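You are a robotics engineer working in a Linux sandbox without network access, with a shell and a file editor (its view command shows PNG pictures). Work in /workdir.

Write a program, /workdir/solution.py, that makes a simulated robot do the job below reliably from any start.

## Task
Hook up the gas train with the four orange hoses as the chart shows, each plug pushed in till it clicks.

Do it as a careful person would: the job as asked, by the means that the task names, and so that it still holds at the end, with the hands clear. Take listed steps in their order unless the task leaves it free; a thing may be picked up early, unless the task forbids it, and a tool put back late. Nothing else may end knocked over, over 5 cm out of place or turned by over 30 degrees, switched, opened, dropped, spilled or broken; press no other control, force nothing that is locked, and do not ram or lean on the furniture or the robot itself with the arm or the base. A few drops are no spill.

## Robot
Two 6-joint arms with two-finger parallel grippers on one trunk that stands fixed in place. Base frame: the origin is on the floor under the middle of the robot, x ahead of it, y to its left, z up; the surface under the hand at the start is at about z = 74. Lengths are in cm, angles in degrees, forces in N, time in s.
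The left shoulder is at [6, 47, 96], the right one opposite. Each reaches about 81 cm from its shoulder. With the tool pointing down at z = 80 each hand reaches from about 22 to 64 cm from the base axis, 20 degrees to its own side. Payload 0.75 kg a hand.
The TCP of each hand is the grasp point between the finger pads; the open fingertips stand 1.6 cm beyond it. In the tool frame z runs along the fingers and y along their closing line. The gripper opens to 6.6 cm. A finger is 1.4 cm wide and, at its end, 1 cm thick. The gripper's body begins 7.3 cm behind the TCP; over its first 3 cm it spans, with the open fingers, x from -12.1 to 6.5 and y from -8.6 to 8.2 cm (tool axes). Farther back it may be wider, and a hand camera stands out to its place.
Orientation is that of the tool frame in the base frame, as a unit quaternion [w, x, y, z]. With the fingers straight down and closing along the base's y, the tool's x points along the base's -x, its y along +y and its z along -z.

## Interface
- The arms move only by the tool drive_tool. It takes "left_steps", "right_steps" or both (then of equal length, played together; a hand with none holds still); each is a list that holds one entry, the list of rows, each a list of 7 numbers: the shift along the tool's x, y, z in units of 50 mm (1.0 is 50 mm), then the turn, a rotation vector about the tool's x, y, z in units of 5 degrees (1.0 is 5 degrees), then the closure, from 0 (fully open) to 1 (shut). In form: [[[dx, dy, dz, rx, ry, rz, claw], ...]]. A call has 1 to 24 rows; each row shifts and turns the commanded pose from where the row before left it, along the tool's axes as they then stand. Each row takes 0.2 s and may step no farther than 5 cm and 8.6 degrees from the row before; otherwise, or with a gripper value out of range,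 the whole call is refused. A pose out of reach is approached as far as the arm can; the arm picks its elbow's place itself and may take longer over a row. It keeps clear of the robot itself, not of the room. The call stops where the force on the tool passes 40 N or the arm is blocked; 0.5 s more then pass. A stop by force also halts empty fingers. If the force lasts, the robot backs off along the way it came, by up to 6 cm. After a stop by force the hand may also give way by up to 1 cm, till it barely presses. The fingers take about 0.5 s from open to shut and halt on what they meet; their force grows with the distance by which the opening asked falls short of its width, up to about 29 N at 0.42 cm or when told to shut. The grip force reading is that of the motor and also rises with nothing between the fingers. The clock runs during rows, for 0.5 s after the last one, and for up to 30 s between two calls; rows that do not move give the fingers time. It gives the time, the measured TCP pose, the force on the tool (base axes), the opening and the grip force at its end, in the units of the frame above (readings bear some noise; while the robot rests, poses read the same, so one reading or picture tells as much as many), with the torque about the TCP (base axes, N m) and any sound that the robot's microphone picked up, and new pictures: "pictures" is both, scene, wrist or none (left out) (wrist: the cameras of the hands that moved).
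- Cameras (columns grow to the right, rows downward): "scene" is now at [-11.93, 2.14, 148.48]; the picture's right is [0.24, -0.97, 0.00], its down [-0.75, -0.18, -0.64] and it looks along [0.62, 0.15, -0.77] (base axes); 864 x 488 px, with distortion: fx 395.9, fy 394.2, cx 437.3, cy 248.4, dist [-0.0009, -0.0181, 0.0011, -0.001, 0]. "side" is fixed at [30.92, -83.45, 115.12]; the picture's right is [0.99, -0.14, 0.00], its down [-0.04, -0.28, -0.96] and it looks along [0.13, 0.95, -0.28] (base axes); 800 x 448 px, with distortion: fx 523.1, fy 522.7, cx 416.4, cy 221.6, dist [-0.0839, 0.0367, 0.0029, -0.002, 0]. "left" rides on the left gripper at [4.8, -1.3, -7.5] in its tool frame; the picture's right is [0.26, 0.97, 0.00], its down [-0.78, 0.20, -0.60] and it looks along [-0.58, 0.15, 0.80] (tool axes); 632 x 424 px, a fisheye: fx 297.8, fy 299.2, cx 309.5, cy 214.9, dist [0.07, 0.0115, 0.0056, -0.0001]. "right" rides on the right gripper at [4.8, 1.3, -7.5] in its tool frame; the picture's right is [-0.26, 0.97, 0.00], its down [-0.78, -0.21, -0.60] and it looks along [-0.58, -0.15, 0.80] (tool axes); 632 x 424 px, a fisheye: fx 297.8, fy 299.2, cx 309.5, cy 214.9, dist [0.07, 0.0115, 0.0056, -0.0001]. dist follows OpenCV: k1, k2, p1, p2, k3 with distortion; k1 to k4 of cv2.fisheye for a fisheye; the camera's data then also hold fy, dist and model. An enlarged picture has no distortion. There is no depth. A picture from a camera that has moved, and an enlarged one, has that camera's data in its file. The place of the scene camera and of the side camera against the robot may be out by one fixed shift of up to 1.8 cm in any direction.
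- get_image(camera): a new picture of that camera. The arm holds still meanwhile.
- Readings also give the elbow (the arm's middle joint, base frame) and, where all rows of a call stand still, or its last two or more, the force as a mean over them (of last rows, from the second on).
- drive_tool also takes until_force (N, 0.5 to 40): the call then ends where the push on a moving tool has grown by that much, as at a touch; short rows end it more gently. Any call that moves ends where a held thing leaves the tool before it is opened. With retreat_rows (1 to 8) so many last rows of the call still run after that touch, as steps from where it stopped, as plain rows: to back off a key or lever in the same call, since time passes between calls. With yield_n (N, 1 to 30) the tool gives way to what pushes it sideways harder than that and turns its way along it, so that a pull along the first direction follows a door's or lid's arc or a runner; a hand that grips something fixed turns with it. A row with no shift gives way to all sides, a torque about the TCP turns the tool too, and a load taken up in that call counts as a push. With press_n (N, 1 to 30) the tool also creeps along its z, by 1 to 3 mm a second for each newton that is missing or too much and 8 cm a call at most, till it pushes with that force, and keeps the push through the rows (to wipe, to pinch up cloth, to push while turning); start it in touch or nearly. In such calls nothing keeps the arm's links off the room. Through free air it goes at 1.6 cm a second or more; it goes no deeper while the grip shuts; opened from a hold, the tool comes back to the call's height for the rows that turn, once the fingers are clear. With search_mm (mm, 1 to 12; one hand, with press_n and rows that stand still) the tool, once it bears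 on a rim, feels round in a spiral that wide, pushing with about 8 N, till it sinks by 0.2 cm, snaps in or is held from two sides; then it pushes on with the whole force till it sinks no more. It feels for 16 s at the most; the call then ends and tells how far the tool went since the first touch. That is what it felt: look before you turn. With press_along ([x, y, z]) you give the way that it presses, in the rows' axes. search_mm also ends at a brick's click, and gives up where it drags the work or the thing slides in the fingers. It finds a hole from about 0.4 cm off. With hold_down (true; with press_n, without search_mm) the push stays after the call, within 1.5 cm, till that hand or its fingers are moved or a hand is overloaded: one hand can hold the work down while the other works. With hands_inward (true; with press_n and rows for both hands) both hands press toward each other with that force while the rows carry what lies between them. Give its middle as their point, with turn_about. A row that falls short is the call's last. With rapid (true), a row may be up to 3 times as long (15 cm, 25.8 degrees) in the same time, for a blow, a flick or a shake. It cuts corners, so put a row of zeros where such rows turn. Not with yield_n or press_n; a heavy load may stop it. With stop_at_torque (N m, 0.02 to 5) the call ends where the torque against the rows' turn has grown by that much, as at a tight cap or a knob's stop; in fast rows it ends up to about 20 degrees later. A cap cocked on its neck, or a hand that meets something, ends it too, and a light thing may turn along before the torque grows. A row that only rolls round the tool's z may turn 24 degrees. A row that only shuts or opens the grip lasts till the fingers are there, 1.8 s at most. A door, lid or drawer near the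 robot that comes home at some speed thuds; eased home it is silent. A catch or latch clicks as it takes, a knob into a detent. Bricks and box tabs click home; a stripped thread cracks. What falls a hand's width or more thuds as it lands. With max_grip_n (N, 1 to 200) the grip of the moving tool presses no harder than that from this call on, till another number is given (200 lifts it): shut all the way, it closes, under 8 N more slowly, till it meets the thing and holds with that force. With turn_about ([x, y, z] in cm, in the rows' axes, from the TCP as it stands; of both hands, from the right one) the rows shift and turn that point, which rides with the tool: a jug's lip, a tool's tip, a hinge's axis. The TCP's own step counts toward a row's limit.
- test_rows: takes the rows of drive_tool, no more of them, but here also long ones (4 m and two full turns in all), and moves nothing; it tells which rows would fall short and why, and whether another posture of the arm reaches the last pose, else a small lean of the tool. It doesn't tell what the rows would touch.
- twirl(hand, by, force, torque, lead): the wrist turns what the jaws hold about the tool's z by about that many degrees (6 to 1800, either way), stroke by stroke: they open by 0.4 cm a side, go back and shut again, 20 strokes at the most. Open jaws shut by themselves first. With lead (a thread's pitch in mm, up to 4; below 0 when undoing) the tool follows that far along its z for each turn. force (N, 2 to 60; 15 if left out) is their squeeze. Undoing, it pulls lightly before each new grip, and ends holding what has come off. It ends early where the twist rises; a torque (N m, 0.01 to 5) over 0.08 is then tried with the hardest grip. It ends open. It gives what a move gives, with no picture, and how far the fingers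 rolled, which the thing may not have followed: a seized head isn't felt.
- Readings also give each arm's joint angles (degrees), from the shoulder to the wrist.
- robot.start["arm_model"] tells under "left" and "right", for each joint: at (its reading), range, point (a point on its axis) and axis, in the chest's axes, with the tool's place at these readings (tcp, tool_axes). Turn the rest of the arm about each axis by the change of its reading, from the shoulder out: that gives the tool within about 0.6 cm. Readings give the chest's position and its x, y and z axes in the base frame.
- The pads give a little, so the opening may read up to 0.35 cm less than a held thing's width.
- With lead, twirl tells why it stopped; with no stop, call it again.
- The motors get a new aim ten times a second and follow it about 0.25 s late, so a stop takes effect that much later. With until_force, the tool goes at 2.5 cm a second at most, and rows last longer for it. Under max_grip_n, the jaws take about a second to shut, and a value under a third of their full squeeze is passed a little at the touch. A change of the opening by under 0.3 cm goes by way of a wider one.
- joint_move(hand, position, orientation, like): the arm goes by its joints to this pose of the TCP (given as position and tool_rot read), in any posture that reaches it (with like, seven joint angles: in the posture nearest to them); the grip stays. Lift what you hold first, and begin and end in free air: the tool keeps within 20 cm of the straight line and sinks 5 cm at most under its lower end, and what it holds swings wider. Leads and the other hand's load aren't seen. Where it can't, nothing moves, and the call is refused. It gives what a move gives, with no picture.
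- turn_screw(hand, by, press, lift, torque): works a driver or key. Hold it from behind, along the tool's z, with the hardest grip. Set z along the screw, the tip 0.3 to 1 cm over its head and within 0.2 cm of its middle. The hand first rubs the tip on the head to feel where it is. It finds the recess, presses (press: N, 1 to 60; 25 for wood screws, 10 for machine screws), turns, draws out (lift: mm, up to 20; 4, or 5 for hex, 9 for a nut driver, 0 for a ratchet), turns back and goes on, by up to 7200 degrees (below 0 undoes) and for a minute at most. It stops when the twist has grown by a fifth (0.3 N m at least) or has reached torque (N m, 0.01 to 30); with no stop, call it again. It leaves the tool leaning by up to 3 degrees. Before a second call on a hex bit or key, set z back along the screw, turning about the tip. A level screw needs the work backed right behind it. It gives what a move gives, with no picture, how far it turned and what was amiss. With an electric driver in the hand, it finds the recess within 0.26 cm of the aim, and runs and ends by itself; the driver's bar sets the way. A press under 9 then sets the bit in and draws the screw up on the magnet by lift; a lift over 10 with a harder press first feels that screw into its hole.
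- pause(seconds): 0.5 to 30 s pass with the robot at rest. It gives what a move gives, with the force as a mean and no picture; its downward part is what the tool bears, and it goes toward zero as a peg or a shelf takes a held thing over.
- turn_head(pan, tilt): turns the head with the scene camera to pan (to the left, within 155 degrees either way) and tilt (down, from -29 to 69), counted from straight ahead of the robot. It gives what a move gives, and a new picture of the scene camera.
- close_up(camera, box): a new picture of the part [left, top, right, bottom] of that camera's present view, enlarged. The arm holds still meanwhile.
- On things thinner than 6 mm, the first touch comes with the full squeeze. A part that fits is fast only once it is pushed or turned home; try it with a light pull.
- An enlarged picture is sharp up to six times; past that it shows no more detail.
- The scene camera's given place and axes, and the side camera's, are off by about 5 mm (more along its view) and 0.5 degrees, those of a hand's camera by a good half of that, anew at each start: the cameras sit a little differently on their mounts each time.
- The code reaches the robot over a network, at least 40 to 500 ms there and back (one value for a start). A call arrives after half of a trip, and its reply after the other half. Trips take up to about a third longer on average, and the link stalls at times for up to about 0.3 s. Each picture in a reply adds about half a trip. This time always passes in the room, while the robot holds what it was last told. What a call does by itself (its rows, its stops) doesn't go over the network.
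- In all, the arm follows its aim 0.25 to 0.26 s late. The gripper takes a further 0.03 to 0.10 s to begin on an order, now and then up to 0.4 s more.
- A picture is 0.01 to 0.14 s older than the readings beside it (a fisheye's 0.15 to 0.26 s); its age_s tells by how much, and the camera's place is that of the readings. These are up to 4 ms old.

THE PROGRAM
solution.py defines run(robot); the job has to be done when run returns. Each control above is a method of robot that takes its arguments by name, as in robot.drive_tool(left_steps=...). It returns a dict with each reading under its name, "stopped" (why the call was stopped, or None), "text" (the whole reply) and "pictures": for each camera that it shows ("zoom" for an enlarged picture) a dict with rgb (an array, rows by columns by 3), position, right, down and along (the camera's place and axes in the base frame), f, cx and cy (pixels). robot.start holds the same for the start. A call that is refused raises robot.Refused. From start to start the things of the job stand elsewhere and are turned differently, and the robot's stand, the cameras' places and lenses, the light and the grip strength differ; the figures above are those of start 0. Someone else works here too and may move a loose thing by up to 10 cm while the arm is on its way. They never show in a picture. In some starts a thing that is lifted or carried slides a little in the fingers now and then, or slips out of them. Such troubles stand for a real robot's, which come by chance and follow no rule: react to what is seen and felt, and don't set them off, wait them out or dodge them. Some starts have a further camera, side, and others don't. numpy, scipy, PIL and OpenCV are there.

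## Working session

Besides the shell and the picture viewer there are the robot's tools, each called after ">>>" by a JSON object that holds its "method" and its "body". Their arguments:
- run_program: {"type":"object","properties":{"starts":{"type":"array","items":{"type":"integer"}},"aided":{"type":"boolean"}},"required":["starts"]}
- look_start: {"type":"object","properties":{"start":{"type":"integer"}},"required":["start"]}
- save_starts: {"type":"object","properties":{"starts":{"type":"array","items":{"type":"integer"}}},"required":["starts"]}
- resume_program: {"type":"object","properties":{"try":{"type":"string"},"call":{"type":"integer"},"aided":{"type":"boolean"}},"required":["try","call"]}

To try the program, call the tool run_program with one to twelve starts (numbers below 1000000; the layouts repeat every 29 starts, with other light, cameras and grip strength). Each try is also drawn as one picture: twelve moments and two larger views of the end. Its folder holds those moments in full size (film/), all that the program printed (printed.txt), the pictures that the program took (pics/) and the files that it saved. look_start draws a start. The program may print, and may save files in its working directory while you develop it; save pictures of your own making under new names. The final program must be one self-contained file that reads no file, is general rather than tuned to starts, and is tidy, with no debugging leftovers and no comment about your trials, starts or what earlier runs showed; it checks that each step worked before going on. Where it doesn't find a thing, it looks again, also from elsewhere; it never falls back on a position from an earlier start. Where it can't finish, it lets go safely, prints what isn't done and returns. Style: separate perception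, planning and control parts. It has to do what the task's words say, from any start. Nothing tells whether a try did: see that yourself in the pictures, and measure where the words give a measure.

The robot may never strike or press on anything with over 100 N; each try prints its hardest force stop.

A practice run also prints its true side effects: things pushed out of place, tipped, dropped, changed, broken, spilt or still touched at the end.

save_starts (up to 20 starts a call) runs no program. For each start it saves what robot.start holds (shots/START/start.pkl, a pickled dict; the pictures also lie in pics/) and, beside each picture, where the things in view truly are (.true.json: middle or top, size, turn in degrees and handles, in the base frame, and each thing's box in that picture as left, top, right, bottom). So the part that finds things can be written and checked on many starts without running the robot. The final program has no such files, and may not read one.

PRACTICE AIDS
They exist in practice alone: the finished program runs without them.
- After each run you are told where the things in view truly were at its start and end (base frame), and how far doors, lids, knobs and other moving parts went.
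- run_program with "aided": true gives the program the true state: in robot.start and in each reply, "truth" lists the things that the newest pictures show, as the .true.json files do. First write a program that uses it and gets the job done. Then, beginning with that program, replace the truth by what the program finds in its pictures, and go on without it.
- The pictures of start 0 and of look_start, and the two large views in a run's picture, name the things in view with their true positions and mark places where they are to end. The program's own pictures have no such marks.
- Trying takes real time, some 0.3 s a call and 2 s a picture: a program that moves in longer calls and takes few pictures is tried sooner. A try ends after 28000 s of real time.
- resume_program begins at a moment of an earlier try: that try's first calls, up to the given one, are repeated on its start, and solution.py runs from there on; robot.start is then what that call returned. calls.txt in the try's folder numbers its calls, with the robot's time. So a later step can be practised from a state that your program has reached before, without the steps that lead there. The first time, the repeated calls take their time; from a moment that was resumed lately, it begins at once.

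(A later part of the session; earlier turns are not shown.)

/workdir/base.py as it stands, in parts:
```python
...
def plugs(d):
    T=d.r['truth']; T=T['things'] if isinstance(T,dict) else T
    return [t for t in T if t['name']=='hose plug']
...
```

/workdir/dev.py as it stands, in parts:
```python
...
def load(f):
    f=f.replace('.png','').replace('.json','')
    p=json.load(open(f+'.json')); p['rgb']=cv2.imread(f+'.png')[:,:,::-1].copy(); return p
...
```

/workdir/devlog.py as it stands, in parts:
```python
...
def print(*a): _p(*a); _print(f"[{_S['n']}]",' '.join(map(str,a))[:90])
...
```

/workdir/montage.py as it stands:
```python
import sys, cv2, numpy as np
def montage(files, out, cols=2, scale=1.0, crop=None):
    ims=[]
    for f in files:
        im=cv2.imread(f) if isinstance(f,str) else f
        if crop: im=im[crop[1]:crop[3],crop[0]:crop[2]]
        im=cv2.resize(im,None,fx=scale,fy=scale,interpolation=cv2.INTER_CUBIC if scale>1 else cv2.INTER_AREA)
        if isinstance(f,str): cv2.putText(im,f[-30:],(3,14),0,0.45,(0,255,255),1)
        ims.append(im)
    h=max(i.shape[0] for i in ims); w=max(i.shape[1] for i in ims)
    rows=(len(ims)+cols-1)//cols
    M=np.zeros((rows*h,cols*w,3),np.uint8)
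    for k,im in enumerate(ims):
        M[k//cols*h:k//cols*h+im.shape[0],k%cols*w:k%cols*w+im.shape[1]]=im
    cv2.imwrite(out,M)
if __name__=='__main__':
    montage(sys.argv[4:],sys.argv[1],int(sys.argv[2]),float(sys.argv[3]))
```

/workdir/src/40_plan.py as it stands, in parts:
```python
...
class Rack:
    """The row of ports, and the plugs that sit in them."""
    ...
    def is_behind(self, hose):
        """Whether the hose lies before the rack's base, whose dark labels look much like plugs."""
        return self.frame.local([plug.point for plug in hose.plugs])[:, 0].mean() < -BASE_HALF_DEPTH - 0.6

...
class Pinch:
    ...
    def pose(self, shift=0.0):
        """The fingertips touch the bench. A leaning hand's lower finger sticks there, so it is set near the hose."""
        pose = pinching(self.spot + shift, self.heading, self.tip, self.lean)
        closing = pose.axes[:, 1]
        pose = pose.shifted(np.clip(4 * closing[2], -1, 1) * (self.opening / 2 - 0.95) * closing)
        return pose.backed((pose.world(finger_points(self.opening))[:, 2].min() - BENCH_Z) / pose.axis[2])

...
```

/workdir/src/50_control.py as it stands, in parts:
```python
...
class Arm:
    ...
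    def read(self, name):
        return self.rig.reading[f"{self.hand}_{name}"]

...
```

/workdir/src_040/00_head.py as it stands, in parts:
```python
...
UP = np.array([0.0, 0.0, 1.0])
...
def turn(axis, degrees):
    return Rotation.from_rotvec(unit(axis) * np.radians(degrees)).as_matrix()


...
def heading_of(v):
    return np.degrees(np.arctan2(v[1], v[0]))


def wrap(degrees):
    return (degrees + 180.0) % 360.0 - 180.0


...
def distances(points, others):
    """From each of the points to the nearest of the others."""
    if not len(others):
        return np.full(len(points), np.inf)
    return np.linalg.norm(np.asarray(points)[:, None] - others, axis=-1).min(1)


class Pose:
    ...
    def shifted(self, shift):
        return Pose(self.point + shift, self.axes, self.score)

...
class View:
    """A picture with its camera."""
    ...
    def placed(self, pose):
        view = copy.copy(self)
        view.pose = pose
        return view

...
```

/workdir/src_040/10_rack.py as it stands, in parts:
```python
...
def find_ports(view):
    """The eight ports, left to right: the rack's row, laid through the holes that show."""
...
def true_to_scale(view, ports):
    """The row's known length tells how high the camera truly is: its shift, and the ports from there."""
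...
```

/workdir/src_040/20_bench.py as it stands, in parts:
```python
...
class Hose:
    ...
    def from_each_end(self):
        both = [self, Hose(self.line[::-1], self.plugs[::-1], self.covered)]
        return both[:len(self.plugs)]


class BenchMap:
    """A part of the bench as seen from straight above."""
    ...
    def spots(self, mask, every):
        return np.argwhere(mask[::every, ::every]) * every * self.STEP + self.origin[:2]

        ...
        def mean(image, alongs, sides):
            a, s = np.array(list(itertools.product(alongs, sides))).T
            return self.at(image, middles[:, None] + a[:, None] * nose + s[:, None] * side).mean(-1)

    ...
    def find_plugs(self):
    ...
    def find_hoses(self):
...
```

```bash
cd /workdir; cat src/10_rack.py src/30_fit.py; cat devlog.py
```

```text
# ----------------------------------------------------------------------------
# Perception: the rack
# ----------------------------------------------------------------------------
def colour_masks(rgb):
    r, g, b = np.moveaxis(np.asarray(rgb, np.float32), -1, 0)
    return {"red": r > 0.72 * (g + b), "blue": b > 0.7 * (r + g),
            "white": np.min(rgb, -1) > 0.68 * np.max(rgb, -1)}


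def colour_name(rgb):
    return next((name for name, shows in colour_masks(rgb).items() if shows), None)


def find_holes(view):
    """The places and colours of open ports: dark holes in coloured tops."""
    step = 0.08
    xs, ys = np.arange(36, 64, step), np.arange(-46, 46, step)
    grid = np.stack(np.meshgrid(xs, ys, [PORT_Z], indexing="ij"), -1)[:, :, 0]
    top = blurred(sample(view.rgb, view.project(grid)), 0.1 / step)
    value = top.max(-1)
    shifts = [np.round(0.75 / step * heading_vector(a)[:2]).astype(int) for a in range(0, 360, 30)]
    ring = np.array([np.roll(value, shift, (0, 1)) for shift in shifts])
    depth = blurred((np.sort(ring, 0)[1] - value) / (ring.mean(0) + 20), 0.08 / step)
    peaks = (depth == ndimage.maximum_filter(depth, int(1.5 / step))) & (depth > 0.2)
    holes = []
    for i, j in np.argwhere(peaks & view.shows(grid, 8)):
        around = np.array([top[(i + a) % len(xs), (j + b) % len(ys)] for a, b in shifts])
        names = [colour_name(rgb) for rgb in around]
        colour = colour_name(np.median(around, 0))
        if colour and names.count(colour) >= 9:
            holes.append((grid[i, j], colour))
    return holes


def open_ports(view, ports):
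    """The ports whose holes show."""
    return {k for place, colour in find_holes(view) for k, port in enumerate(ports)
            if colour == PORTS[k][1] and np.linalg.norm(place - port) < 0.5}


def find_ports(view):
    """The eight ports, left to right: the rack's row, laid through the holes that show."""
    holes = find_holes(view)
    places = np.array([hole[0] for hole in holes]).reshape(-1, 3)
    fits = np.array([[hole[1] == colour for hole in holes] for _, colour in PORTS])
    options = np.argwhere(fits)
    best = []
    for (i, a), (j, b) in itertools.combinations(options, 2):
        span = PORT_OFFSETS[j] - PORT_OFFSETS[i]
        if span < 20:
            continue
        along = (places[b] - places[a]) / span
        if abs(np.linalg.norm(along) - 1) > 0.06 or along[1] > -0.8:
            continue
        row = places[a] + np.outer(PORT_OFFSETS - PORT_OFFSETS[i], along)
        misses = np.linalg.norm(row[:, None] - places, axis=-1) + 9.0 * ~fits
        matched = [(k, misses[k].argmin()) for k in range(len(PORTS)) if misses[k].min() < 0.4]
        best = max(best, matched, key=len)
    if len(best) < 6:
        return None
    ports, seen = np.array(best).T
    along, first = np.polyfit(PORT_OFFSETS[ports], places[seen], 1)
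    return first + np.outer(PORT_OFFSETS, along)


def true_to_scale(view, ports):
    """The row's known length tells how high the camera truly is: its shift, and the ports from there."""
    stretch = np.linalg.norm(ports[-1] - ports[0]) / PORT_OFFSETS[-1]
    rays = (ports - view.pose.point) / stretch
    shift = (PORT_Z - rays[0, 2] - view.pose.point[2]) * UP
    return shift, view.pose.point + shift + rays


# ----------------------------------------------------------------------------
# Perception: fitting the outline of a plug or a port to a close picture
# ----------------------------------------------------------------------------
DARK, PLAIN, FAINT = 0.3, -0.12, -0.05


def ring(radius, level, angles):
    level = np.broadcast_to(level, np.shape(angles))
    return np.stack([radius * np.cos(angles), radius * np.sin(angles), level], -1)


def flanks(eye, radius, low, high):
    """The two sides of a cylinder that show against the background, for eyes in its frame."""
    angles = np.arctan2(eye[:, 1:2], eye[:, :1]) + half_turn(eye, radius) * [-1, 1]
    return np.stack([ring(radius, low, angles), ring(radius, high, angles)], 2)


def half_turn(eye, radius):
    return np.arccos(np.clip(radius / np.hypot(eye[:, :1], eye[:, 1:2]), 0, 1))


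def rim(eye, radius, level, near, pieces=4):
    """The near or the far arc of a circle, as chords."""
    facing, half = np.arctan2(eye[:, 1:2], eye[:, :1]), half_turn(eye, radius)
    middle, half = (facing, half) if near else (facing + np.pi, np.pi - half)
    grow = 1 + (np.pi / pieces) ** 2 / 12
    points = ring(radius * grow, level, middle + half * np.linspace(-1, 1, pieces + 1))
    return np.stack([points[:, :-1], points[:, 1:]], 2)


def end_rim(eye, radius, level, outward, pieces=4):
    """The arc of a cylinder's end that shows against the background."""
    hidden = (eye[:, 2] - level) * outward < 0
    return np.where(hidden[:, None, None, None], rim(eye, radius, level, True, pieces),
                    rim(eye, radius, level, False, pieces))


def shared(total, shown):
    return total * shown / (shown.sum(1, keepdims=True) + 1e-6)


def plug_outline(eye):
    """A plug's edges in its own frame, as groups of (ends, weight, a level inside, rounding,
    the step in brightness of a clear edge: above 0 if it is dark inside, below 0 if either way)."""
    angles = np.arange(7) * np.pi / 3
    facing = eye @ ring(1.0, 0.0, angles[:6] + np.pi / 6).T > HEX_R * np.sqrt(0.75)
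    long = np.stack([ring(HEX_R, level, angles[:6]) for level in (0.15 - HEX_END, HEX_END - 0.15)], 1)
    fronts, backs = (np.stack([ring(HEX_END_R, level, angles[:6]), ring(HEX_END_R, level, angles[1:])], 1)
                     for level in (HEX_END, -HEX_END))
    before = np.roll(facing, 1, axis=1)
    ridges = 1.0 * (facing & before)
    front_rim, back_rim = 1.0 * (facing != (eye[:, 2:] > HEX_END)), 1.0 * (facing != (eye[:, 2:] < -HEX_END))
    return [(long[None], 1.0 * (facing != before), 0.0, 0.0, DARK),
            (long[None], shared(0.6, ridges), 0.0, 0.0, FAINT),
            (fronts[None], shared(1.4, front_rim), 0.0, 0.0, DARK),
            (backs[None], shared(1.1, back_rim), 0.0, 0.0, DARK),
            (flanks(eye, NOSE_R, HEX_END + 0.25, NOSE_END - 0.2), 0.8, 0.0, 0.0, PLAIN),
            (end_rim(eye, NOSE_END_R, NOSE_END, 1, 3), 0.15, 0.0, 0.0, PLAIN),
            (flanks(eye, FERRULE_R, FERRULE_END + 0.05, -HEX_END - 0.25), 0.25, 0.0, 0.0, PLAIN)]


def port_outline(eye):
    """The same for a port, whose frame has z upward from the middle of its top."""
    return [(flanks(eye, PORT_R, 0.2 - PORT_H, -0.15), 1.5, -1.0, 0.0, PLAIN),
            (rim(eye, PORT_R - PORT_ROUND, -PORT_ROUND, False, 6), 0.3, -1.0, PORT_ROUND, PLAIN),
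            (rim(eye, PORT_R - PORT_ROUND, PORT_ROUND - PORT_H, True, 6), 0.3, -1.0, PORT_ROUND, PLAIN),
            (rim(eye, PORT_R - 0.3 * PORT_ROUND, -0.3 * PORT_ROUND, True, 6), 0.15, 0.0, 0.0, -DARK),
            (rim(eye, HOLE_R, 0.0, True), 0.3, 0.0, 0.0, DARK),
            (rim(eye, HOLE_R, 0.0, False), 0.3, 0.0, 0.0, DARK)]


class OutlineFitter:
    """Moves a model about till its outline lies on the picture's edges."""

    def __init__(self, view, channels=(1 / 3, 1 / 3, 1 / 3)):
        """channels: the mix of red, green and blue in which a dark inside is darker."""
        self.view, self.channels = view, np.array(channels, np.float32)
        self.log = np.log(view.rgb.astype(np.float32) + 20.0)
        self.smooth = blurred(view.rgb, 2.0)
        self.levels = {}
        self.random = np.random.default_rng(0)

    def level(self, reach):
        """The picture, blurred to suit samples that lie so many pixels off an edge."""
        if reach not in self.levels:
            self.levels[reach] = blurred(self.log, 0.5 * reach)
        return self.levels[reach]

    def pixels(self, points, axes, local):
        """Where places given in each candidate's own frame lie in the picture."""
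        local = np.broadcast_to(local, (len(points), *np.shape(local)[1:]))
        world = local.reshape(len(points), -1, 3) @ np.swapaxes(axes, 1, 2) + points[:, None]
        return self.view.project(world).reshape(*local.shape[:-1], 2)

    def cover(self, mask, points, axes, local):
        """The mask's mean over these places of each candidate."""
        return sample(mask, self.pixels(points, axes, np.asarray(local, float)[None])).mean(1)

    def edges(self, outline, points, axes, count):
        """Spots along each candidate's edges, with outward normals, weights and kinds."""
        groups = outline(np.einsum("nij,ni->nj", axes, self.view.pose.point - points))
        shapes = [(len(points), group[0].shape[1]) for group in groups]
        ends = np.concatenate([np.broadcast_to(g[0], (*s, 2, 3)) for g, s in zip(groups, shapes)], 1)
        weight, inner, rounding, kind = (
            np.concatenate([np.broadcast_to(g[k], s) for g, s in zip(groups, shapes)], 1) for k in (1, 2, 3, 4))
        a, b = np.moveaxis(self.pixels(points, axes, ends), 2, 0)
        normal = unit(b - a)[..., ::-1] * [-1, 1]
        inner = self.pixels(points, axes, inner[..., None] * UP)
        normal *= np.sign(np.sum(((a + b) / 2 - inner) * normal, -1, keepdims=True))
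        outward = normal * (rounding * self.view.scale_at(points)[:, None])[..., None]
        spots = (a + outward)[:, :, None] + ((np.arange(count) + 0.5) / count)[:, None] * (b - a)[:, :, None]
        return spots, normal[:, :, None], weight, kind

    def change(self, spots, normal, kind, reach):
        """How much the picture changes across each edge, from 0 to 1."""
        image = self.level(reach)
        inside = np.all((spots > 1) & (spots < self.view.size - 2), -1, keepdims=True)
        step = ((sample(image, spots + reach * normal) - sample(image, spots - reach * normal)) * inside).mean(-2)
        return np.where(kind > 0, step @ self.channels, -np.sqrt((step ** 2).mean(-1))) / kind

    def contrast(self, outline, points, axes, reach, count=4):
        spots, normal, weight, kind = self.edges(outline, points, axes, count)
        change = self.change(spots, normal, kind, reach)
        return (weight * change / (np.abs(change) + 1)).sum(1) / weight.sum(1)

    def search(self, merit, guess, spread, widths, rounds=6, crowd=160):
        """Cross-entropy search about the guess. spread: three shifts and three turns in its axes;
        widths: how far off the outline the picture is sampled, stage by stage, in cm."""
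        mean, covariance = np.zeros(6), np.eye(6)
        ranks = np.log(crowd / 4 + 0.5) - np.log(np.arange(1, crowd // 4 + 1))
        ranks /= ranks.sum()
        for width in widths:
            reach = max(1.5, round(width * self.view.scale_at(guess.point), 1))
            for _ in range(rounds):
                tries = self.random.multivariate_normal(mean, covariance, crowd)
                scores = merit(*candidates(guess, tries * spread), reach) - 0.002 * (tries ** 2).sum(1)
                best = tries[np.argsort(-scores)[:len(ranks)]]
                covariance = 0.3 * covariance + 0.7 * ((best - mean).T * ranks) @ (best - mean)
                mean = ranks @ best
        points, axes = candidates(guess, mean[None] * spread)
        return Pose(points[0], axes[0], float(merit(points, axes, reach)[0]))

    def nearest_edges(self, outline, fit, reach):
        """For short pieces of the outline: where the picture has an edge beside them, and how sure."""
        spots, normal, weight, kind = (a[0] for a in self.edges(outline, fit.point[None], fit.axes[None], 24))
        spots, normal = spots.reshape(-1, 4, 6, 2), normal[:, None]
        shifts = np.arange(-reach, reach + 0.01, 0.25)
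        change = self.change(spots + shifts[:, None, None, None, None] * normal, normal, kind[:, None], 1.0)
        peak = change.max(0)
        pull = np.clip(change - 0.8 * peak, 0, None) * (np.abs(shifts[:, None, None] - shifts[change.argmax(0)]) < 1.6)
        shift = (pull * shifts[:, None, None]).sum(0) / (pull.sum(0) + 1e-9)
        sure = np.clip(peak, 0, None) / (np.abs(peak) + 0.7) * (np.abs(shift) < reach - 0.6)
        return spots.mean(2) + shift[..., None] * normal[:, :, 0], normal[:, :, 0], sure * weight[:, None]

    def polish(self, outline, fit, spread):
        """Least squares on the edges beside the outline, to a fraction of a pixel."""
        step = np.zeros(6)
        for reach in (5.0, 3.0, 2.5):
            points, axes = candidates(fit, step[None] * spread)
            found, normal, sure = self.nearest_edges(outline, Pose(points[0], axes[0]), reach)
            for _ in range(4):
                steps = step + np.vstack([np.zeros(6), 1e-3 * np.eye(6)])
                spots = self.edges(outline, *candidates(fit, steps * spread), 4)[0]
                misses = np.sum((spots - found) * normal, -1).reshape(7, -1)
                slopes = (misses[1:] - misses[0]) / 1e-3
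                weighted = slopes * 4 * sure.ravel() / (1 + (misses[0] / (0.25 * reach)) ** 2)
                step -= np.linalg.solve(weighted @ slopes.T + np.eye(6), weighted @ misses[0] + step)
        points, axes = candidates(fit, step[None] * spread)
        return Pose(points[0], axes[0], float(self.contrast(outline, points, axes, 2.0, 12)[0]))


def candidates(guess, steps):
    """Points and axes of the guess when shifted, tilted and rolled by each of these steps."""
    tilts = Rotation.from_rotvec(np.radians(steps[:, 3:] * [1, 1, 0]))
    rolls = Rotation.from_rotvec(np.radians(steps[:, 3:] * [0, 0, 1]))
    return guess.point + steps[:, :3] @ guess.axes.T, guess.axes @ (tilts * rolls).as_matrix()


def on_axis(*levels):
    return np.outer(levels, UP)


def inside(radius, *levels):
    return np.concatenate([ring(radius, level, np.arange(6) * np.pi / 3) for level in levels])


def distinct_best(points, scores, count, apart):
    """The best few candidates that lie so far from one another."""
    scores, chosen = scores.copy(), []
    while len(chosen) < count and scores.max() > -np.inf:
        chosen.append(scores.argmax())
        scores[np.linalg.norm(points - points[chosen[-1]], axis=1) < apart] = -np.inf
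    return chosen


class PlugFinder(OutlineFitter):
    """A plug is a grey hexagon at the end of an orange hose."""

    def __init__(self, view):
        super().__init__(view)
        self.orange = orangeness(self.smooth).astype(np.float32)
        top, low = self.smooth.max(-1), self.smooth.min(-1)
        darker = 0.65 - top / np.percentile(top, 90)
        self.grey = np.clip((0.45 - (top - low) / (top + 20)) / 0.15, 0, 1) * np.clip(darker / 0.2, 0, 1)
        self.grey = self.grey.astype(np.float32)

    def colours(self, points, axes):
        hose = self.cover(self.orange, points, axes, inside(0.15, FERRULE_END - 0.35, FERRULE_END - 0.8))
        ferrule = self.cover(self.orange, points, axes, on_axis(-1.4, -1.65))
        body = self.cover(self.grey, points, axes, inside(0.55, -0.95, 0.0, 0.95))
        return (0.3 + 0.7 * hose) * (1 - 0.7 * ferrule) * body

    def merit(self, points, axes, reach):
        return self.contrast(plug_outline, points, axes, reach) + 0.25 * self.colours(points, axes)

    def refine(self, guess, doubt=1.0):
        """The plug near a guess that is good to about doubt times 2 mm and 5 degrees."""
        ray = guess.point - self.view.pose.point
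        facing = frame_along(guess.axis, ray)
        roll = heading_of(facing.T @ guess.axes[:, 0])
        spread = np.array([0.35 * doubt, 0.15 * doubt, 0.15 * doubt, 4 * doubt, 5 * doubt, 12.0])
        start = Pose(guess.point, facing @ turn(UP, (roll + 30) % 60 - 30))
        widths = [width for width in (0.2, 0.1, 0.05) if width <= 0.16 * doubt + 0.02]
        return self.polish(plug_outline, self.search(self.merit, start, spread, widths), spread)

    def locate(self, guess, closing, width):
        """A gripped plug that should be just there, but may have slid or rolled. The width between
        the fingers, along the line on which they close, tells how its hexagon lies."""
        def merit(fit):
            return fit.score - 0.5 * abs(np.ptp(fit.world(inside(HEX_R, 0.0)) @ closing) - PAD_GIVE - width)

        ray = unit(guess.point - self.view.pose.point)
        starts = [guess.shifted(step * ray).rolled(roll) for step in (-0.5, 0.5) for roll in (-20, 20)]
        fits = [self.refine(guess), self.refine(guess.rolled(30), 2.0), *map(self.refine, starts)]
        if max(fit.score for fit in fits) < 0.45:
            fits.append(self.find(guess, 2.0))
        return max((fit for fit in fits if fit and fit.score > 0.3), key=merit, default=None)

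    def find(self, guess, radius):
        """The plug within the radius of the guess, or None."""
        depth = self.view.pose.local(guess.point)[2]
        every = max(1, int(0.16 * self.view.scale_at(guess.point)))
        anchors = np.argwhere(self.orange[::every, ::every] > 0.7)[:, ::-1] * every
        ray = guess.point - self.view.pose.point
        found = []
        depths = depth + np.linspace(-0.7, 0.7, 5) * min(radius, 0.4 * depth)
        for depth, lean in itertools.product(depths, range(-50, 51, 10)):
            frame = frame_along(turn(ray, lean) @ guess.axis, ray)
            points = self.view.at_depth(anchors, depth) + (0.3 - FERRULE_END) * frame[:, 2]
            points = points[np.linalg.norm(points - guess.point, axis=1) < radius]
            if len(points):
                axes = np.repeat(frame[None], len(points), 0)
                best = np.argsort(-self.colours(points, axes))[:60]
                found.append((points[best], axes[best]))
        if not found:
            return None
        points, axes = (np.concatenate(parts) for parts in zip(*found))
        reach = max(1.5, round(0.2 * self.view.scale_at(guess.point), 1))
        scores = self.merit(points, axes, reach) + 0.25 * self.colours(points, axes)
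        best = self.best_of([Pose(points[k], axes[k]) for k in distinct_best(points, scores, 3, 1.0)], 2.5)
        best = max(best, self.best_of([best] * 3, 2.0), key=lambda fit: fit.score)
        return best if best.score > 0.3 and np.linalg.norm(best.point - guess.point) < 1.3 * radius else None

    def lies_before(self, plug, x):
        """Whether a plug that was found is well short of this x, and not one there that passes for a nearer one."""
        ray = plug.point - self.view.pose.point
        farther = plug.shifted(ray * (x - plug.point[0]) / ray[0])
        return plug.point[0] < x - 5.0 and plug.score > self.best_of([farther] * 3, 3.0).score

    def best_of(self, guesses, doubt):
        fits = [self.refine(guess.rolled(roll), doubt) for guess, roll in zip(guesses, (0, 20, -20))]
        for fit in fits:
            fit.score *= self.colours(fit.point[None], fit.axes[None])[0] ** 0.3
        return max(fits, key=lambda fit: fit.score)


class PortFinder(OutlineFitter):
    """A port is a coloured upright cylinder with a hole that lacks its colour, even where the top glares."""

    TINTS = {"red": (1.0, -0.35, -0.35), "blue": (-0.35, -0.35, 1.0), "white": (1 / 3, 1 / 3, 1 / 3)}

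    def __init__(self, view, colour):
        super().__init__(view, self.TINTS[colour])
        self.mask = colour_masks(self.smooth)[colour].astype(np.float32)
        self.tint = np.maximum(self.smooth @ self.channels, 0)

    def colours(self, points, axes):
        top = sample(self.tint, self.pixels(points, axes, inside(0.62, 0.0)[None]))
        hole = 1 - self.cover(self.tint, points, axes, inside(0.15, 0.0)) / (np.sort(top, 1)[:, 1:4].mean(1) + 1)
        return self.cover(self.mask, points, axes, inside(0.7, -0.4, -1.1, -1.8)) * np.clip(hole / 0.4, 0, 1)

    def merit(self, points, axes, reach):
        return self.contrast(port_outline, points, axes, reach) + 0.25 * self.colours(points, axes)

    def refine(self, guess, doubt=1.0):
        """The port near a guess that is good to about doubt times 2 mm."""
        start = Pose(guess.point, frame_along(guess.axis, guess.point - self.view.pose.point))
        spread = np.array([0.25 * doubt, 0.12 * doubt, 0.12 * doubt, 1.5 * doubt, 1.5 * doubt, 0.0])
        widths = [width for width in (0.16, 0.08, 0.04) if width <= 0.1 * doubt]
        fit = self.polish(port_outline, self.search(self.merit, start, spread, widths), spread)
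        fit.score *= self.cover(self.mask, fit.point[None], fit.axes[None], inside(0.65, -0.7, -1.5))[0]
        return fit

    def locate(self, guess):
        """A port that was seen just there before, or None."""
        return (self.most_likely([self.refine(guess)], guess, 5.0, 0.5, 0.13)
                or self.most_likely(self.fits_round(guess, 1.2), guess, 5.0, 0.36, 0.13))

    def find(self, guess, radius):
        """The port within the radius of the guess and about as high, or None."""
        return self.most_likely(self.fits_round(guess, radius), guess, 11.0, 0.4, 0.0)

    @staticmethod
    def most_likely(fits, guess, tilt, score, per_cm):
        """The best fit that leans no more than this and is the clearer the farther it lies from the
        guess, since the chart behind the rack has marks that look much like a white port."""
        fits = [fit for fit in fits if angle_between(fit.axis, guess.axis) < tilt
                and fit.score > score + per_cm * np.linalg.norm(fit.point - guess.point)]
        return max(fits, key=lambda fit: fit.score, default=None)

    def fits_round(self, guess, radius):
        ray = guess.point - self.view.pose.point
        fine, coarse = (np.arange(-radius, radius + 0.01, step) for step in (0.15, 0.4))
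        shifts = np.array(list(itertools.product(fine, fine, coarse))) @ frame_along(ray, UP).T
        points = guess.point + shifts[(np.abs(shifts[:, 2]) < 1.4) & (np.linalg.norm(shifts, axis=1) < 1.2 * radius)]
        axes = np.repeat(guess.axes[None], len(points), 0)
        best = np.argsort(-self.colours(points, axes))[:1500]
        points, axes = points[best], axes[best]
        scores = self.merit(points, axes, round(0.15 * self.view.scale_at(guess.point), 1))
        return [self.refine(Pose(points[k], guess.axes), 2.0) for k in distinct_best(points, scores, 4, 0.7)]


class Average:
    """The mean of several sightings of one thing. It starts afresh when the thing has clearly moved."""

    def __init__(self, guess, trust, memory):
        """The guess counts as so many sightings of the axis as it is trusted, and as none of the place."""
        self.pose, self.count, self.trust, self.memory = guess, 0, trust, memory

    def add(self, pose):
        if np.linalg.norm(pose.point - self.pose.point) > 0.35:
            self.count = 0
        if angle_between(pose.axis, self.pose.axis) > 12.0:
            self.trust = 0
        self.count, self.trust = min(self.count + 1, 4), min(self.trust + 1, self.memory)
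        axis = self.pose.axis + (pose.axis - self.pose.axis) / self.trust
        point = self.pose.point + (pose.point - self.pose.point) / self.count
        self.pose = Pose(point, frame_along(axis, pose.axes[:, 0]))




# ---- dev logging ----
import pickle as _pk, time as _tm
np.set_printoptions(precision=2,suppress=True,linewidth=220)
_S={'n':0,'pic':0,'t':0,'truth':[],'rec':[],'last':None}
_LOG=open('log.txt','w'); _print=print
def _p(*a): _print(f"[{_S['n']:3d} {_S['t']:5.0f}s]",*a,file=_LOG,flush=True)
def print(*a): _p(*a); _print(f"[{_S['n']}]",' '.join(map(str,a))[:90])
class _Spy:
    def __init__(s,robot): s._r=robot; s.start=robot.start; s.Refused=robot.Refused
    def __getattr__(s,name):
        f=getattr(s._r,name)
        def g(**k):
            r=f(**k); _S['n']+=1; _S['t']=r.get('time',_S['t'])
            T=r.get('truth')
            if T and r.get('pictures'): _S['truth']=[t for t in (T['things'] if isinstance(T,dict) else T) if t['name']=='hose plug']
            if name in('drive_tool','joint_move','pause'):
                _S['last']=r
                x=[l for l in r['text'].split('\n') if not l.startswith(('left_','right_','time','chest','head','stops so far')) and 'joints allow' not in l]
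                hs=[h for h in HANDS if h+'_steps' in k or k.get('hand')==h]
                _p('   ',' | '.join(f"{h[0]} {np.array(r[h+'_position'])} F{np.round(r[h+'_wrist_force']).astype(int)} w{r[h+'_width']} q{np.round(r[h+'_joint angles']).astype(int)[[0,1,3,4,5,6]]}" for h in hs),x or '')
            return r
        return g
def _near(p):
    if not _S['truth']: return ''
    t=min(_S['truth'],key=lambda t:np.linalg.norm(np.array(t['centre'])-p)); return f"true {t['centre']} yaw {t['yaw']} tilt {t['tilt']}"
def _wrapfit(cls,name):
    f=getattr(cls,name); depth=_S.setdefault('d',[0])
    def g(self,guess,*a,**k):
        depth[0]+=1; t=_tm.process_time(); r=f(self,guess,*a,**k); depth[0]-=1
        if depth[0]==0:
            _p(cls.__name__,name,'None' if r is None else f"{r.point} {r.axis} s{r.score:.2f} d{r.point-guess.point}",_near(guess.point if r is None else r.point) if cls is PlugFinder else '')
            L=_S['last']
            _S['rec'].append(dict(cls=cls.__name__,fn=name,n=_S['n'],cam=self.view.pose.point,centre=self.view.centre,guess=(guess.point,guess.axes),args=a,colour=getattr(self,'colour',None),res=r and (r.point,r.axes,float(r.score)),truth=_S['truth'],
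                 tools={h:(L[h+'_position'],L[h+'_tool_rot'],L[h+'_width']) for h in HANDS}))
            _pk.dump(_S['rec'],open('rec.pkl','wb'))
        return r
    setattr(cls,name,g)
for _c in (PlugFinder,PortFinder):
    for _n in ('find','refine','locate'): _wrapfit(_c,_n)
_pi=PortFinder.__init__
def _pinit(self,view,colour): _pi(self,view,colour); self.colour=colour
PortFinder.__init__=_pinit
def _wrap(cls,name,show=None):
    f=cls.__dict__[name]; st=isinstance(f,staticmethod); f=f.__func__ if st else f
    def g(*a,**k):
        if show is None: _p('==',name,[x for x in a if isinstance(x,(int,float,str))])
        r=f(*a,**k)
        if show: _p(name,show(r,*a))
        return r
    setattr(cls,name,staticmethod(g) if st else g)
for _n in list(Job.__dict__):
    if _n in ('survey_by_hand','pinch_hose','touch_bench','take_plug','catch_plug','spot_hanging_plug','hand_over','plug_in','recover','finish_link','begin_link','swing_forward','push_home','plug_in_anew','unplug','bring_within_reach'): _wrap(Job,_n)
_wrap(BenchMap,'shift_from',lambda r,*a:(r[0],[p.point[:2] for p in r[1]]))
_wrap(BenchMap,'snap_to_hose',lambda r,*a:r)
_wrap(BenchMap,'find_hoses',lambda r,*a:[([p.point[:2].round(1).tolist() for p in h.plugs],round(h.covered,2)) for h in r])
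def _sight(r,job,arm,port,held,mouth,*a):
    held,mouth=held.pose,mouth.pose; P=arm.pose@held; n=P.along(NOSE_END)-mouth.point; ah=unit(across(arm.pose.axis,mouth.axis)); B=np.array([ah,np.cross(mouth.axis,ah),mouth.axis])
    return f"nose(ahead,left,up) {B@n} tilt {np.degrees(B@P.axis)[:2].round(0)} held {GRIPPED_PLUG.local(held.point)} {np.degrees(GRIPPED_PLUG.axes.T@held.axis)[:2].round(0)}"
_wrap(Job,'sight',_sight)
_wrap(Job,'inspect_grip',lambda r,arm,h:f"before {GRIPPED_PLUG.local(h.point)} after {GRIPPED_PLUG.local(r.point)} {np.degrees(GRIPPED_PLUG.axes.T@r.axis)[:2].round(0)} w{arm.width}")
_wrap(Job,'line_up',lambda r,*a:(a[-1],r))
_op=open_ports
def open_ports(*a):
    r=_op(*a); _p('OPEN',sorted(r)); return r
_fa=find_arch
def find_arch(*a):
    r=_fa(*a); _p('ARCH',r); return r
_pl=plan_link
def plan_link(*a):
    t=_tm.process_time(); p=_pl(*a)
    if p: _p('PLAN',p.link,p.hand,'heading',p.heading,'arch',p.arch,'pinch',p.pinch.spot,'long',p.pinch.long_end,'hd',round(p.pinch.heading),'tip',p.pinch.tip,'lean',p.pinch.lean,'open',round(p.pinch.opening,1),'cpu',round(_tm.process_time()-t,1))
    return p
_run=run
def run(robot):
    try: _run(_Spy(robot))
    except Exception as e:
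        import traceback; _p(traceback.format_exc()); print('CRASH',repr(e))
```

```bash
cd /workdir; cat t_sf.py dev.py ed.py show.sh seg.sh; ls runs | tail -40; ls runs/043_start325 runs/043_start325/pics | head -60
```

```text
from dev import *
d='runs/043_start325/pics/'
v0=View(load(d+'003_zoom.png')); sh,ports=true_to_scale(v0,find_ports(v0)); rack=Rack(ports)
v=View(load(d+'319_zoom.png')); v=v.placed(v.pose.shifted(sh)); M=BenchMap(v,*rack.forecourt); H=M.find_hoses()
for h in H: print([(p.point,p.axis,heading_of(p.axis)) for p in h.plugs],h.line[:24:4,:2].tolist())
w=View(load(d+'322_left.png')); c=H[-1].plugs[0].point; m=BenchMap(w,c-13,c+13,74.75); print(m.shift_from(H,6.0)[0],[(p.point,heading_of(p.axis)) for p in m.find_plugs()])
def crop(M,c,r):
    i,j=((c[:2]-M.origin[:2])/M.STEP).astype(int); k=int(r/M.STEP); s=np.s_[max(i-k,0):i+k,max(j-k,0):j+k]
    return [cv2.resize(x,None,fx=2,fy=2) for x in (np.ascontiguousarray(M.rgb[s][::-1,::-1,::-1].astype(np.uint8)), (np.dstack([M.dark,M.orange*0.5,M.orange])[s][::-1,::-1]*255).astype(np.uint8))]
montage(crop(M,np.array([39.6,20.]),8)+[v.rgb[:,:,::-1].copy()],'v/a.png',3,0.8)
import glob, json, pickle, sys, time
for _f in sorted(glob.glob('/workdir/src/*.py')): exec(compile(open(_f).read(),_f,'exec'))
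np.set_printoptions(precision=2,suppress=True,linewidth=200)
from montage import montage
def load(f):
    f=f.replace('.png','').replace('.json','')
    p=json.load(open(f+'.json')); p['rgb']=cv2.imread(f+'.png')[:,:,::-1].copy(); return p
def true_plugs(s):
    T={}
    for f in glob.glob(f'/workdir/shots/{s%29}/pics/*.true.json'):
        for t in json.load(open(f))['things']:
            if t['name']=='hose plug': T[tuple(t['centre'])]=t
    return list(T.values())
def draw(view,fits,scale=1.0,gamma=0.7):
    im=(255*(view.rgb[:,:,::-1]/255.)**gamma).astype(np.uint8); im=cv2.resize(im,None,fx=scale,fy=scale,interpolation=cv2.INTER_CUBIC)
    for outline,f in fits:
        if f is None: continue
        eye=(f.axes.T@(view.pose.point-f.point))[None]
        for ends,w,_,rnd,dark in outline(eye):
            P=view.project(ends[0]@f.axes.T+f.point); w=np.broadcast_to(w,(1,len(P)))[0]
            for (a,b),k in zip(P,w):
                if k>0: cv2.line(im,tuple(np.round(((a+.5)*scale-.5)*16).astype(int)),tuple(np.round(((b+.5)*scale-.5)*16).astype(int)),(0,255,0) if dark>0 else (255,0,255),1,cv2.LINE_AA,4)
    return im
def records(d):
    """recorded fits of a try, each with its view"""
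    R=pickle.load(open(d+'/rec.pkl','rb')); Z=[(f,json.load(open(f))) for f in sorted(glob.glob(d+'/pics/*_zoom.json'))]
    for r in R:
        m=[f for f,j in Z if np.allclose(j['position'],r['cam'],atol=.006) and np.allclose([j['cx'],j['cy']],r['centre'],atol=.06)]
        r['file']=m[0] if m else None
    return R
def sub(f,a,b):
    f='/workdir/'+f; s=open(f).read(); assert s.count(a)==1,(f,a,s.count(a)); open(f,'w').write(s.replace(a,b))
def between(f,a,b,new):
    f='/workdir/'+f; s=open(f).read(); i=s.index(a); j=s.index(b,i) if b else len(s); open(f,'w').write(s[:i]+new+s[j:])
#!/bin/sh
for d in "$@"; do echo "--- $d"; grep "PLAN\|Setback\|Not done\|ARCH\|swing\|unplug\|bring_\|stopped\|pop\|thud\|Trace" $d/log.txt | cut -c1-140; grep line_up $d/log.txt | sed 's/.*line_up ((\(.*\)), .*/\1/' | sort | uniq -c | tr '\n' ';'; echo; done
#!/bin/sh
awk -F'[][]' -v a=$2 -v b=$3 '{split($2,x," "); if (x[1]>=a && x[1]<=b) print}' runs/$1/log.txt | cut -c1-${4:-230}
036_start119
036_start121
036_start125
036_start126
036_start130
036_start131
036_start132
036_start135
040_start203
040_start205
040_start207
040_start210
040_start211
040_start215
040_start216
040_start217
040_start221
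040_start243
040_start245
040_start252
041_start216
041_start217
041_start245
041_start252
042_start216
042_start217
042_start245
042_start252
043_start319
043_start320
043_start321
043_start322
043_start323
043_start324
043_start325
043_start326
043_start327
043_start328
043_start329
043_start330
runs/043_start325:
calls.txt
film
film.png
log.txt
pics
printed.txt
rec.pkl
solution.py

runs/043_start325/pics:
000_left.json
000_left.png
000_right.json
000_right.png
000_scene.json
000_scene.png
000_side.json
000_side.png
002_scene.json
002_scene.png
003_zoom.json
003_zoom.png
007_left.json
007_left.png
009_left.json
009_left.png
012_left.json
012_left.png
014_left.json
014_left.png
030_zoom.json
030_zoom.png
033_zoom.json
033_zoom.png
036_zoom.json
036_zoom.png
039_zoom.json
039_zoom.png
047_zoom.json
047_zoom.png
050_zoom.json
050_zoom.png
054_zoom.json
054_zoom.png
056_zoom.json
056_zoom.png
059_zoom.json
059_zoom.png
075_scene.json
075_scene.png
076_zoom.json
076_zoom.png
080_zoom.json
080_zoom.png
082_zoom.json
082_zoom.png
085_zoom.json
085_zoom.png
087_zoom.json
```

```bash
cd /workdir; cat > t_match.py <<'E'
from dev import *
import re,os
def match(self, hoses, plug, reach, R):
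    orange = self.spots(self.orange > 0.8, 4)
    lines = np.concatenate([hose.line for hose in hoses]) - plug.point
    out=[]
    for here in self.find_plugs():
        shift=(here.point - plug.point)*[1,1,0]
        if np.linalg.norm(shift) < reach and here.axis @ plug.axis > 0.9:
            near = orange[np.linalg.norm(orange - here.point[:2], axis=1) < R]
            sc=[(np.mean(np.clip(1.5-distances(near, (lines@turn(UP,a).T+here.point)[:,:2]),0,1)),a) for a in range(-16,17,2)]
            out.append((shift[:2].round(1).tolist(),round(wrap(heading_of(here.axis)-heading_of(plug.axis))),'a0 %.2f'%sc[8][0],'best %.2f @%d'%max(sc)))
    return out
for d in sorted(glob.glob('runs/'+sys.argv[1]+'_start*')):
    P=sorted(glob.glob(d+'/pics/*.png')); P=[p for p in P if not os.path.basename(p).startswith('000')]
    plans=[np.array(m.split(),float) for m in re.findall(r'PLAN.*?pinch \[(.*?)\]',open(d+'/log.txt').read())]
    zs=[i for i in range(1,len(P)-1) if 'scene' in P[i-1] and 'zoom' in P[i]]
    v0=View(load(P[zs[0]])); sh,ports=true_to_scale(v0,find_ports(v0)); rack=Rack(ports)
    ks=[i for i in zs if 'left' in P[i+1] or 'right' in P[i+1]]
    for k,(i,spot) in enumerate(zip(ks,plans)):
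        if k>5: break
        v=View(load(P[i])); v=v.placed(v.pose.shifted(sh)); H=[h for h in BenchMap(v,*rack.forecourt).find_hoses() if rack.is_behind(h)]
        E=[e for h in H for e in h.from_each_end()]
        if not E: continue
        e=min(E,key=lambda e:distances([spot],e.line[:20])[0]); plug=e.plugs[0]
        w=View(load(P[i+1])); c=plug.point; m=BenchMap(w,c-13,c+13,74.75)
        print(d[-3:],os.path.basename(P[i+1]),c[:2].round(0),match(m,H,plug,6.0,12),flush=True)
E
(python3 t_match.py 043 > v/m1.txt &  python3 t_match.py 040 > v/m2.txt; wait); cat v/m1.txt v/m2.txt | cut -c1-150
```

```text
319 007_left.png [27. 13.] [([-0.7, 0.5], 6, 'a0 0.90', 'best 1.00 @4')]
319 124_left.png [39.  3.] [([-0.9, 0.4], 2, 'a0 0.97', 'best 0.99 @2')]
319 234_left.png [41.  7.] [([-0.8, 0.4], 2, 'a0 0.98', 'best 1.00 @2')]
319 333_left.png [46. 14.] [([-0.8, 0.6], 4, 'a0 0.94', 'best 1.00 @2')]
320 007_left.png [37. 21.] [([0.4, -0.2], 1, 'a0 1.00', 'best 1.00 @0')]
320 141_right.png [ 43. -23.] [([-0.6, 1.4], 1, 'a0 1.00', 'best 1.00 @-2')]
320 276_left.png [43.  6.] [([0.1, -0.1], 0, 'a0 0.98', 'best 0.99 @-2')]
320 376_left.png [43. 20.] [([0.2, -0.4], 0, 'a0 1.00', 'best 1.00 @0')]
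321 007_left.png [32. 12.] [([-1.5, -1.2], 6, 'a0 0.75', 'best 1.00 @6')]
321 158_left.png [38.  4.] [([-1.6, -0.9], 6, 'a0 0.73', 'best 1.00 @6')]
321 261_left.png [29. -7.] [([-0.3, -1.2], 2, 'a0 0.86', 'best 1.00 @6')]
321 381_left.png [26.  1.] [([-1.5, -1.4], 4, 'a0 0.82', 'best 1.00 @6')]
322 007_right.png [ 34. -10.] [([1.6, -0.4], 1, 'a0 1.00', 'best 1.00 @0'), ([-5.1, -0.2], -5, 'a0 0.53', 'best 0.61 @-6')]
322 154_right.png [ 39. -12.] [([1.4, -0.6], 3, 'a0 1.00', 'best 1.00 @2')]
322 254_left.png [29. 22.] [([0.9, -0.8], 5, 'a0 0.98', 'best 1.00 @4')]
322 365_right.png [43. -3.] [([0.9, 0.9], 4, 'a0 0.96', 'best 1.00 @4')]
323 007_left.png [31. 12.] [([2.2, 1.0], -3, 'a0 0.90', 'best 0.90 @0')]
323 227_left.png [37. 22.] [([1.9, 1.3], -1, 'a0 0.97', 'best 0.97 @0')]
323 341_left.png [40. 13.] [([2.2, 0.8], -2, 'a0 0.95', 'best 0.96 @-2')]
323 476_right.png [43. -5.] [([1.3, 1.7], -2, 'a0 1.00', 'best 1.00 @0')]
324 007_left.png [34.  3.] [([0.9, -0.1], 1, 'a0 1.00', 'best 1.00 @0')]
324 142_right.png [ 33. -35.] [([1.5, 0.6], 5, 'a0 0.93', 'best 1.00 @4')]
324 248_left.png [37. 13.] [([1.0, -0.2], 3, 'a0 1.00', 'best 1.00 @2')]
324 353_left.png [23. 15.] [([0.8, -0.5], 2, 'a0 0.98', 'best 1.00 @4')]
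325 007_left.png [40.  8.] [([-2.7, 0.2], 9, 'a0 0.67', 'best 1.00 @8')]
325 151_right.png [ 36. -26.] [([-1.3, 0.3], 3, 'a0 1.00', 'best 1.00 @0')]
325 322_left.png [41. 22.] [([-3.0, 0.2], 8, 'a0 0.39', 'best 1.00 @10')]
325 335_left.png [41. 22.] [([-2.8, 0.6], 8, 'a0 0.35', 'best 1.00 @10')]
325 348_left.png [29.  0.] [([-2.3, -0.8], 4, 'a0 0.50', 'best 1.00 @10')]
325 446_left.png [41. 22.] [([-2.8, 0.3], 9, 'a0 0.36', 'best 1.00 @10')]
326 007_right.png [ 30. -15.] [([-1.2, 0.5], 0, 'a0 1.00', 'best 1.00 @-2')]
326 123_right.png [ 41. -18.] [([-1.5, 0.7], -1, 'a0 0.98', 'best 1.00 @-2')]
326 230_left.png [38. 22.] [([4.7, 0.8], -4, 'a0 0.46', 'best 0.47 @2'), ([-0.9, -0.1], 3, 'a0 1.00', 'best 1.00 @2')]
326 354_right.png [46. -8.] [([-1.0, -0.1], -1, 'a0 0.92', 'best 0.96 @-4')]
327 007_left.png [29.  9.] [([1.2, 1.7], -3, 'a0 1.00', 'best 1.00 @-2')]
327 122_right.png [ 41. -14.] [([0.9, 0.6], 0, 'a0 1.00', 'best 1.00 @0')]
327 244_left.png [44. 22.] [([0.8, 1.4], -1, 'a0 1.00', 'best 1.00 @2')]
327 350_left.png [40.  9.] [([1.0, 1.6], -3, 'a0 1.00', 'best 1.00 @0')]
328 007_left.png [37. 23.] [([-1.6, 0.6], 2, 'a0 0.94', 'best 1.00 @4')]
328 125_right.png [ 27. -15.] [([-0.2, 0.1], -1, 'a0 1.00', 'best 1.00 @-2')]
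328 247_left.png [39. 31.] [([-1.9, 0.8], 5, 'a0 0.85', 'best 1.00 @4')]
328 362_right.png [ 27. -15.] [([-0.5, -0.5], 0, 'a0 1.00', 'best 1.00 @-2')]
329 007_left.png [35. 31.] [([-0.2, -0.8], -2, 'a0 0.98', 'best 1.00 @-2')]
329 034_left.png [36. 24.] [([-0.9, 5.3], -9, 'a0 0.49', 'best 0.68 @16')]
329 152_left.png [35. 31.] [([-0.3, -0.9], -5, 'a0 1.00', 'best 1.00 @-2')]
329 292_right.png [24. -7.] [([-1.2, -1.0], -4, 'a0 0.93', 'best 1.00 @-2')]
329 396_right.png [40.  3.] [([-0.4, -1.6], -3, 'a0 0.97', 'best 1.00 @-2')]
330 007_right.png [ 28. -12.] [([-0.5, 0.2], -3, 'a0 0.64', 'best 1.00 @-6')]
330 023_left.png [32. 18.] [([0.3, -1.1], 0, 'a0 0.90', 'best 0.99 @4')]
330 164_left.png [35. 26.] [([0.5, -0.9], 7, 'a0 0.96', 'best 1.00 @6')]
330 269_left.png [40. 14.] [([0.5, -1.2], 5, 'a0 0.90', 'best 0.99 @4')]
330 394_right.png [45. -8.] [([-0.1, -0.5], -7, 'a0 0.53', 'best 0.99 @-8')]
203 007_left.png [27. 15.] [([-0.7, -1.5], 2, 'a0 0.99', 'best 1.00 @4')]
203 117_left.png [38.  8.] [([-1.0, -1.5], 1, 'a0 0.98', 'best 0.99 @2')]
203 215_left.png [40.  8.] [([-0.9, -1.5], 0, 'a0 0.99', 'best 0.99 @2')]
203 334_left.png [46. 16.] [([-0.8, -1.4], 5, 'a0 1.00', 'best 1.00 @2')]
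205 007_left.png [30. 11.] [([0.1, 0.0], 4, 'a0 0.84', 'best 1.00 @6')]
205 124_right.png [28. -8.] [([1.1, 0.9], -1, 'a0 0.99', 'best 1.00 @2')]
205 231_left.png [25.  0.] [([-0.0, -0.2], 7, 'a0 0.76', 'best 1.00 @6')]
205 332_left.png [38.  1.] [([0.5, 0.4], 6, 'a0 0.78', 'best 1.00 @6')]
207 007_right.png [ 32. -17.] [([0.2, 0.3], 3, 'a0 1.00', 'best 1.00 @0')]
207 135_right.png [ 39. -16.] [([0.2, 0.3], -2, 'a0 1.00', 'best 1.00 @0')]
207 235_left.png [37. 20.] [([0.9, -0.2], 0, 'a0 1.00', 'best 1.00 @0')]
207 330_right.png [44. -4.] [([0.3, 0.6], -4, 'a0 1.00', 'best 1.00 @0')]
210 007_right.png [39. -9.] [([5.8, 1.1], 8, 'a0 0.29', 'best 0.54 @12'), ([-0.9, 0.6], -2, 'a0 0.99', 'best 1.00 @-2')]
210 119_right.png [ 30. -15.] [([-1.1, 0.7], 0, 'a0 0.99', 'best 1.00 @-2')]
210 246_right.png [ 41. -18.] [([-1.3, 1.0], -3, 'a0 0.98', 'best 1.00 @-2')]
210 347_left.png [44. 23.] [([-1.5, 1.4], 2, 'a0 0.99', 'best 1.00 @2')]
211 007_left.png [30.  8.] [([0.2, 1.3], -4, 'a0 0.99', 'best 1.00 @-2')]
211 148_right.png [ 42. -14.] [([-0.4, 0.9], -1, 'a0 0.95', 'best 0.95 @0')]
211 260_left.png [45. 22.] [([0.1, 1.1], -2, 'a0 1.00', 'best 1.00 @0')]
211 351_left.png [41.  9.] [([0.1, 1.2], -4, 'a0 1.00', 'best 1.00 @0')]
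215 007_left.png [30. 23.] [([0.8, 1.1], 1, 'a0 1.00', 'best 1.00 @0')]
215 158_left.png [31. 13.] [([0.9, 1.1], -1, 'a0 0.99', 'best 0.99 @0')]
215 279_left.png [23. 19.] [([0.6, 0.9], -3, 'a0 1.00', 'best 1.00 @0')]
215 411_left.png [22. 11.] []
216 007_right.png [ 33. -21.] []
216 132_right.png [ 36. -10.] []
216 256_right.png [40. -9.] [([0.9, -1.9], 2, 'a0 0.99', 'best 0.99 @2')]
216 371_left.png [42. 29.] [([-0.5, -1.9], 3, 'a0 0.93', 'best 1.00 @4')]
217 007_left.png [38. 11.] [([5.3, 0.1], 15, 'a0 0.18', 'best 0.31 @-16'), ([0.1, -0.0], 7, 'a0 0.77', 'best 1.00 @6')]
217 135_right.png [38. -9.] [([-0.1, -0.5], 1, 'a0 0.98', 'best 1.00 @2')]
217 230_left.png [43. 11.] [([0.2, -0.0], 6, 'a0 0.63', 'best 1.00 @6')]
217 333_left.png [29. -7.] []
221 007_right.png [ 29. -22.] [([-1.3, -1.4], -2, 'a0 1.00', 'best 1.00 @-2')]
221 139_right.png [ 41. -26.] [([-1.2, -1.2], -2, 'a0 0.97', 'best 1.00 @-2')]
221 258_left.png [35. 26.] [([-1.3, -0.2], -4, 'a0 0.95', 'best 1.00 @-4')]
221 379_right.png [46. -3.] [([-1.1, -1.6], -3, 'a0 0.81', 'best 0.81 @-2')]
221 402_right.png [47. -5.] [([-1.4, -1.6], 0, 'a0 0.95', 'best 0.95 @-2')]
243 007_left.png [32. 20.] [([2.4, 4.8], 13, 'a0 0.46', 'best 0.66 @16'), ([0.2, -2.5], 3, 'a0 0.96', 'best 1.00 @4')]
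243 135_left.png [35. 27.] [([0.4, -2.4], 4, 'a0 0.81', 'best 1.00 @6')]
243 248_right.png [ 41. -15.] [([-0.6, -1.3], -7, 'a0 0.65', 'best 1.00 @-6')]
243 347_right.png [45. -7.] [([-0.5, -1.4], -4, 'a0 0.65', 'best 0.96 @-6')]
245 007_right.png [ 37. -10.] [([-0.5, -2.6], -1, 'a0 0.98', 'best 0.99 @-2'), ([3.7, -1.6], -11, 'a0 0.41', 'best 0.41 @0')]
245 180_right.png [ 34. -21.] [([-0.6, -2.6], 0, 'a0 1.00', 'best 1.00 @0')]
245 569_right.png [41. -9.] [([-0.4, -2.7], -1, 'a0 1.00', 'best 1.00 @0')]
245 675_left.png [43. 29.] [([-1.4, -1.8], 4, 'a0 0.46', 'best 0.49 @2')]
245 769_left.png [44. 34.] []
245 782_left.png [44. 34.] []
252 007_left.png [32. 28.] [([-0.2, 1.3], -1, 'a0 1.00', 'best 1.00 @2')]
252 128_left.png [36. 16.] [([0.1, 1.4], 1, 'a0 1.00', 'best 1.00 @0')]
252 242_left.png [25.  5.] [([0.3, 1.5], 0, 'a0 1.00', 'best 1.00 @4')]
252 364_left.png [42. -3.] [([0.7, 1.6], 2, 'a0 1.00', 'best 1.00 @0')]
```

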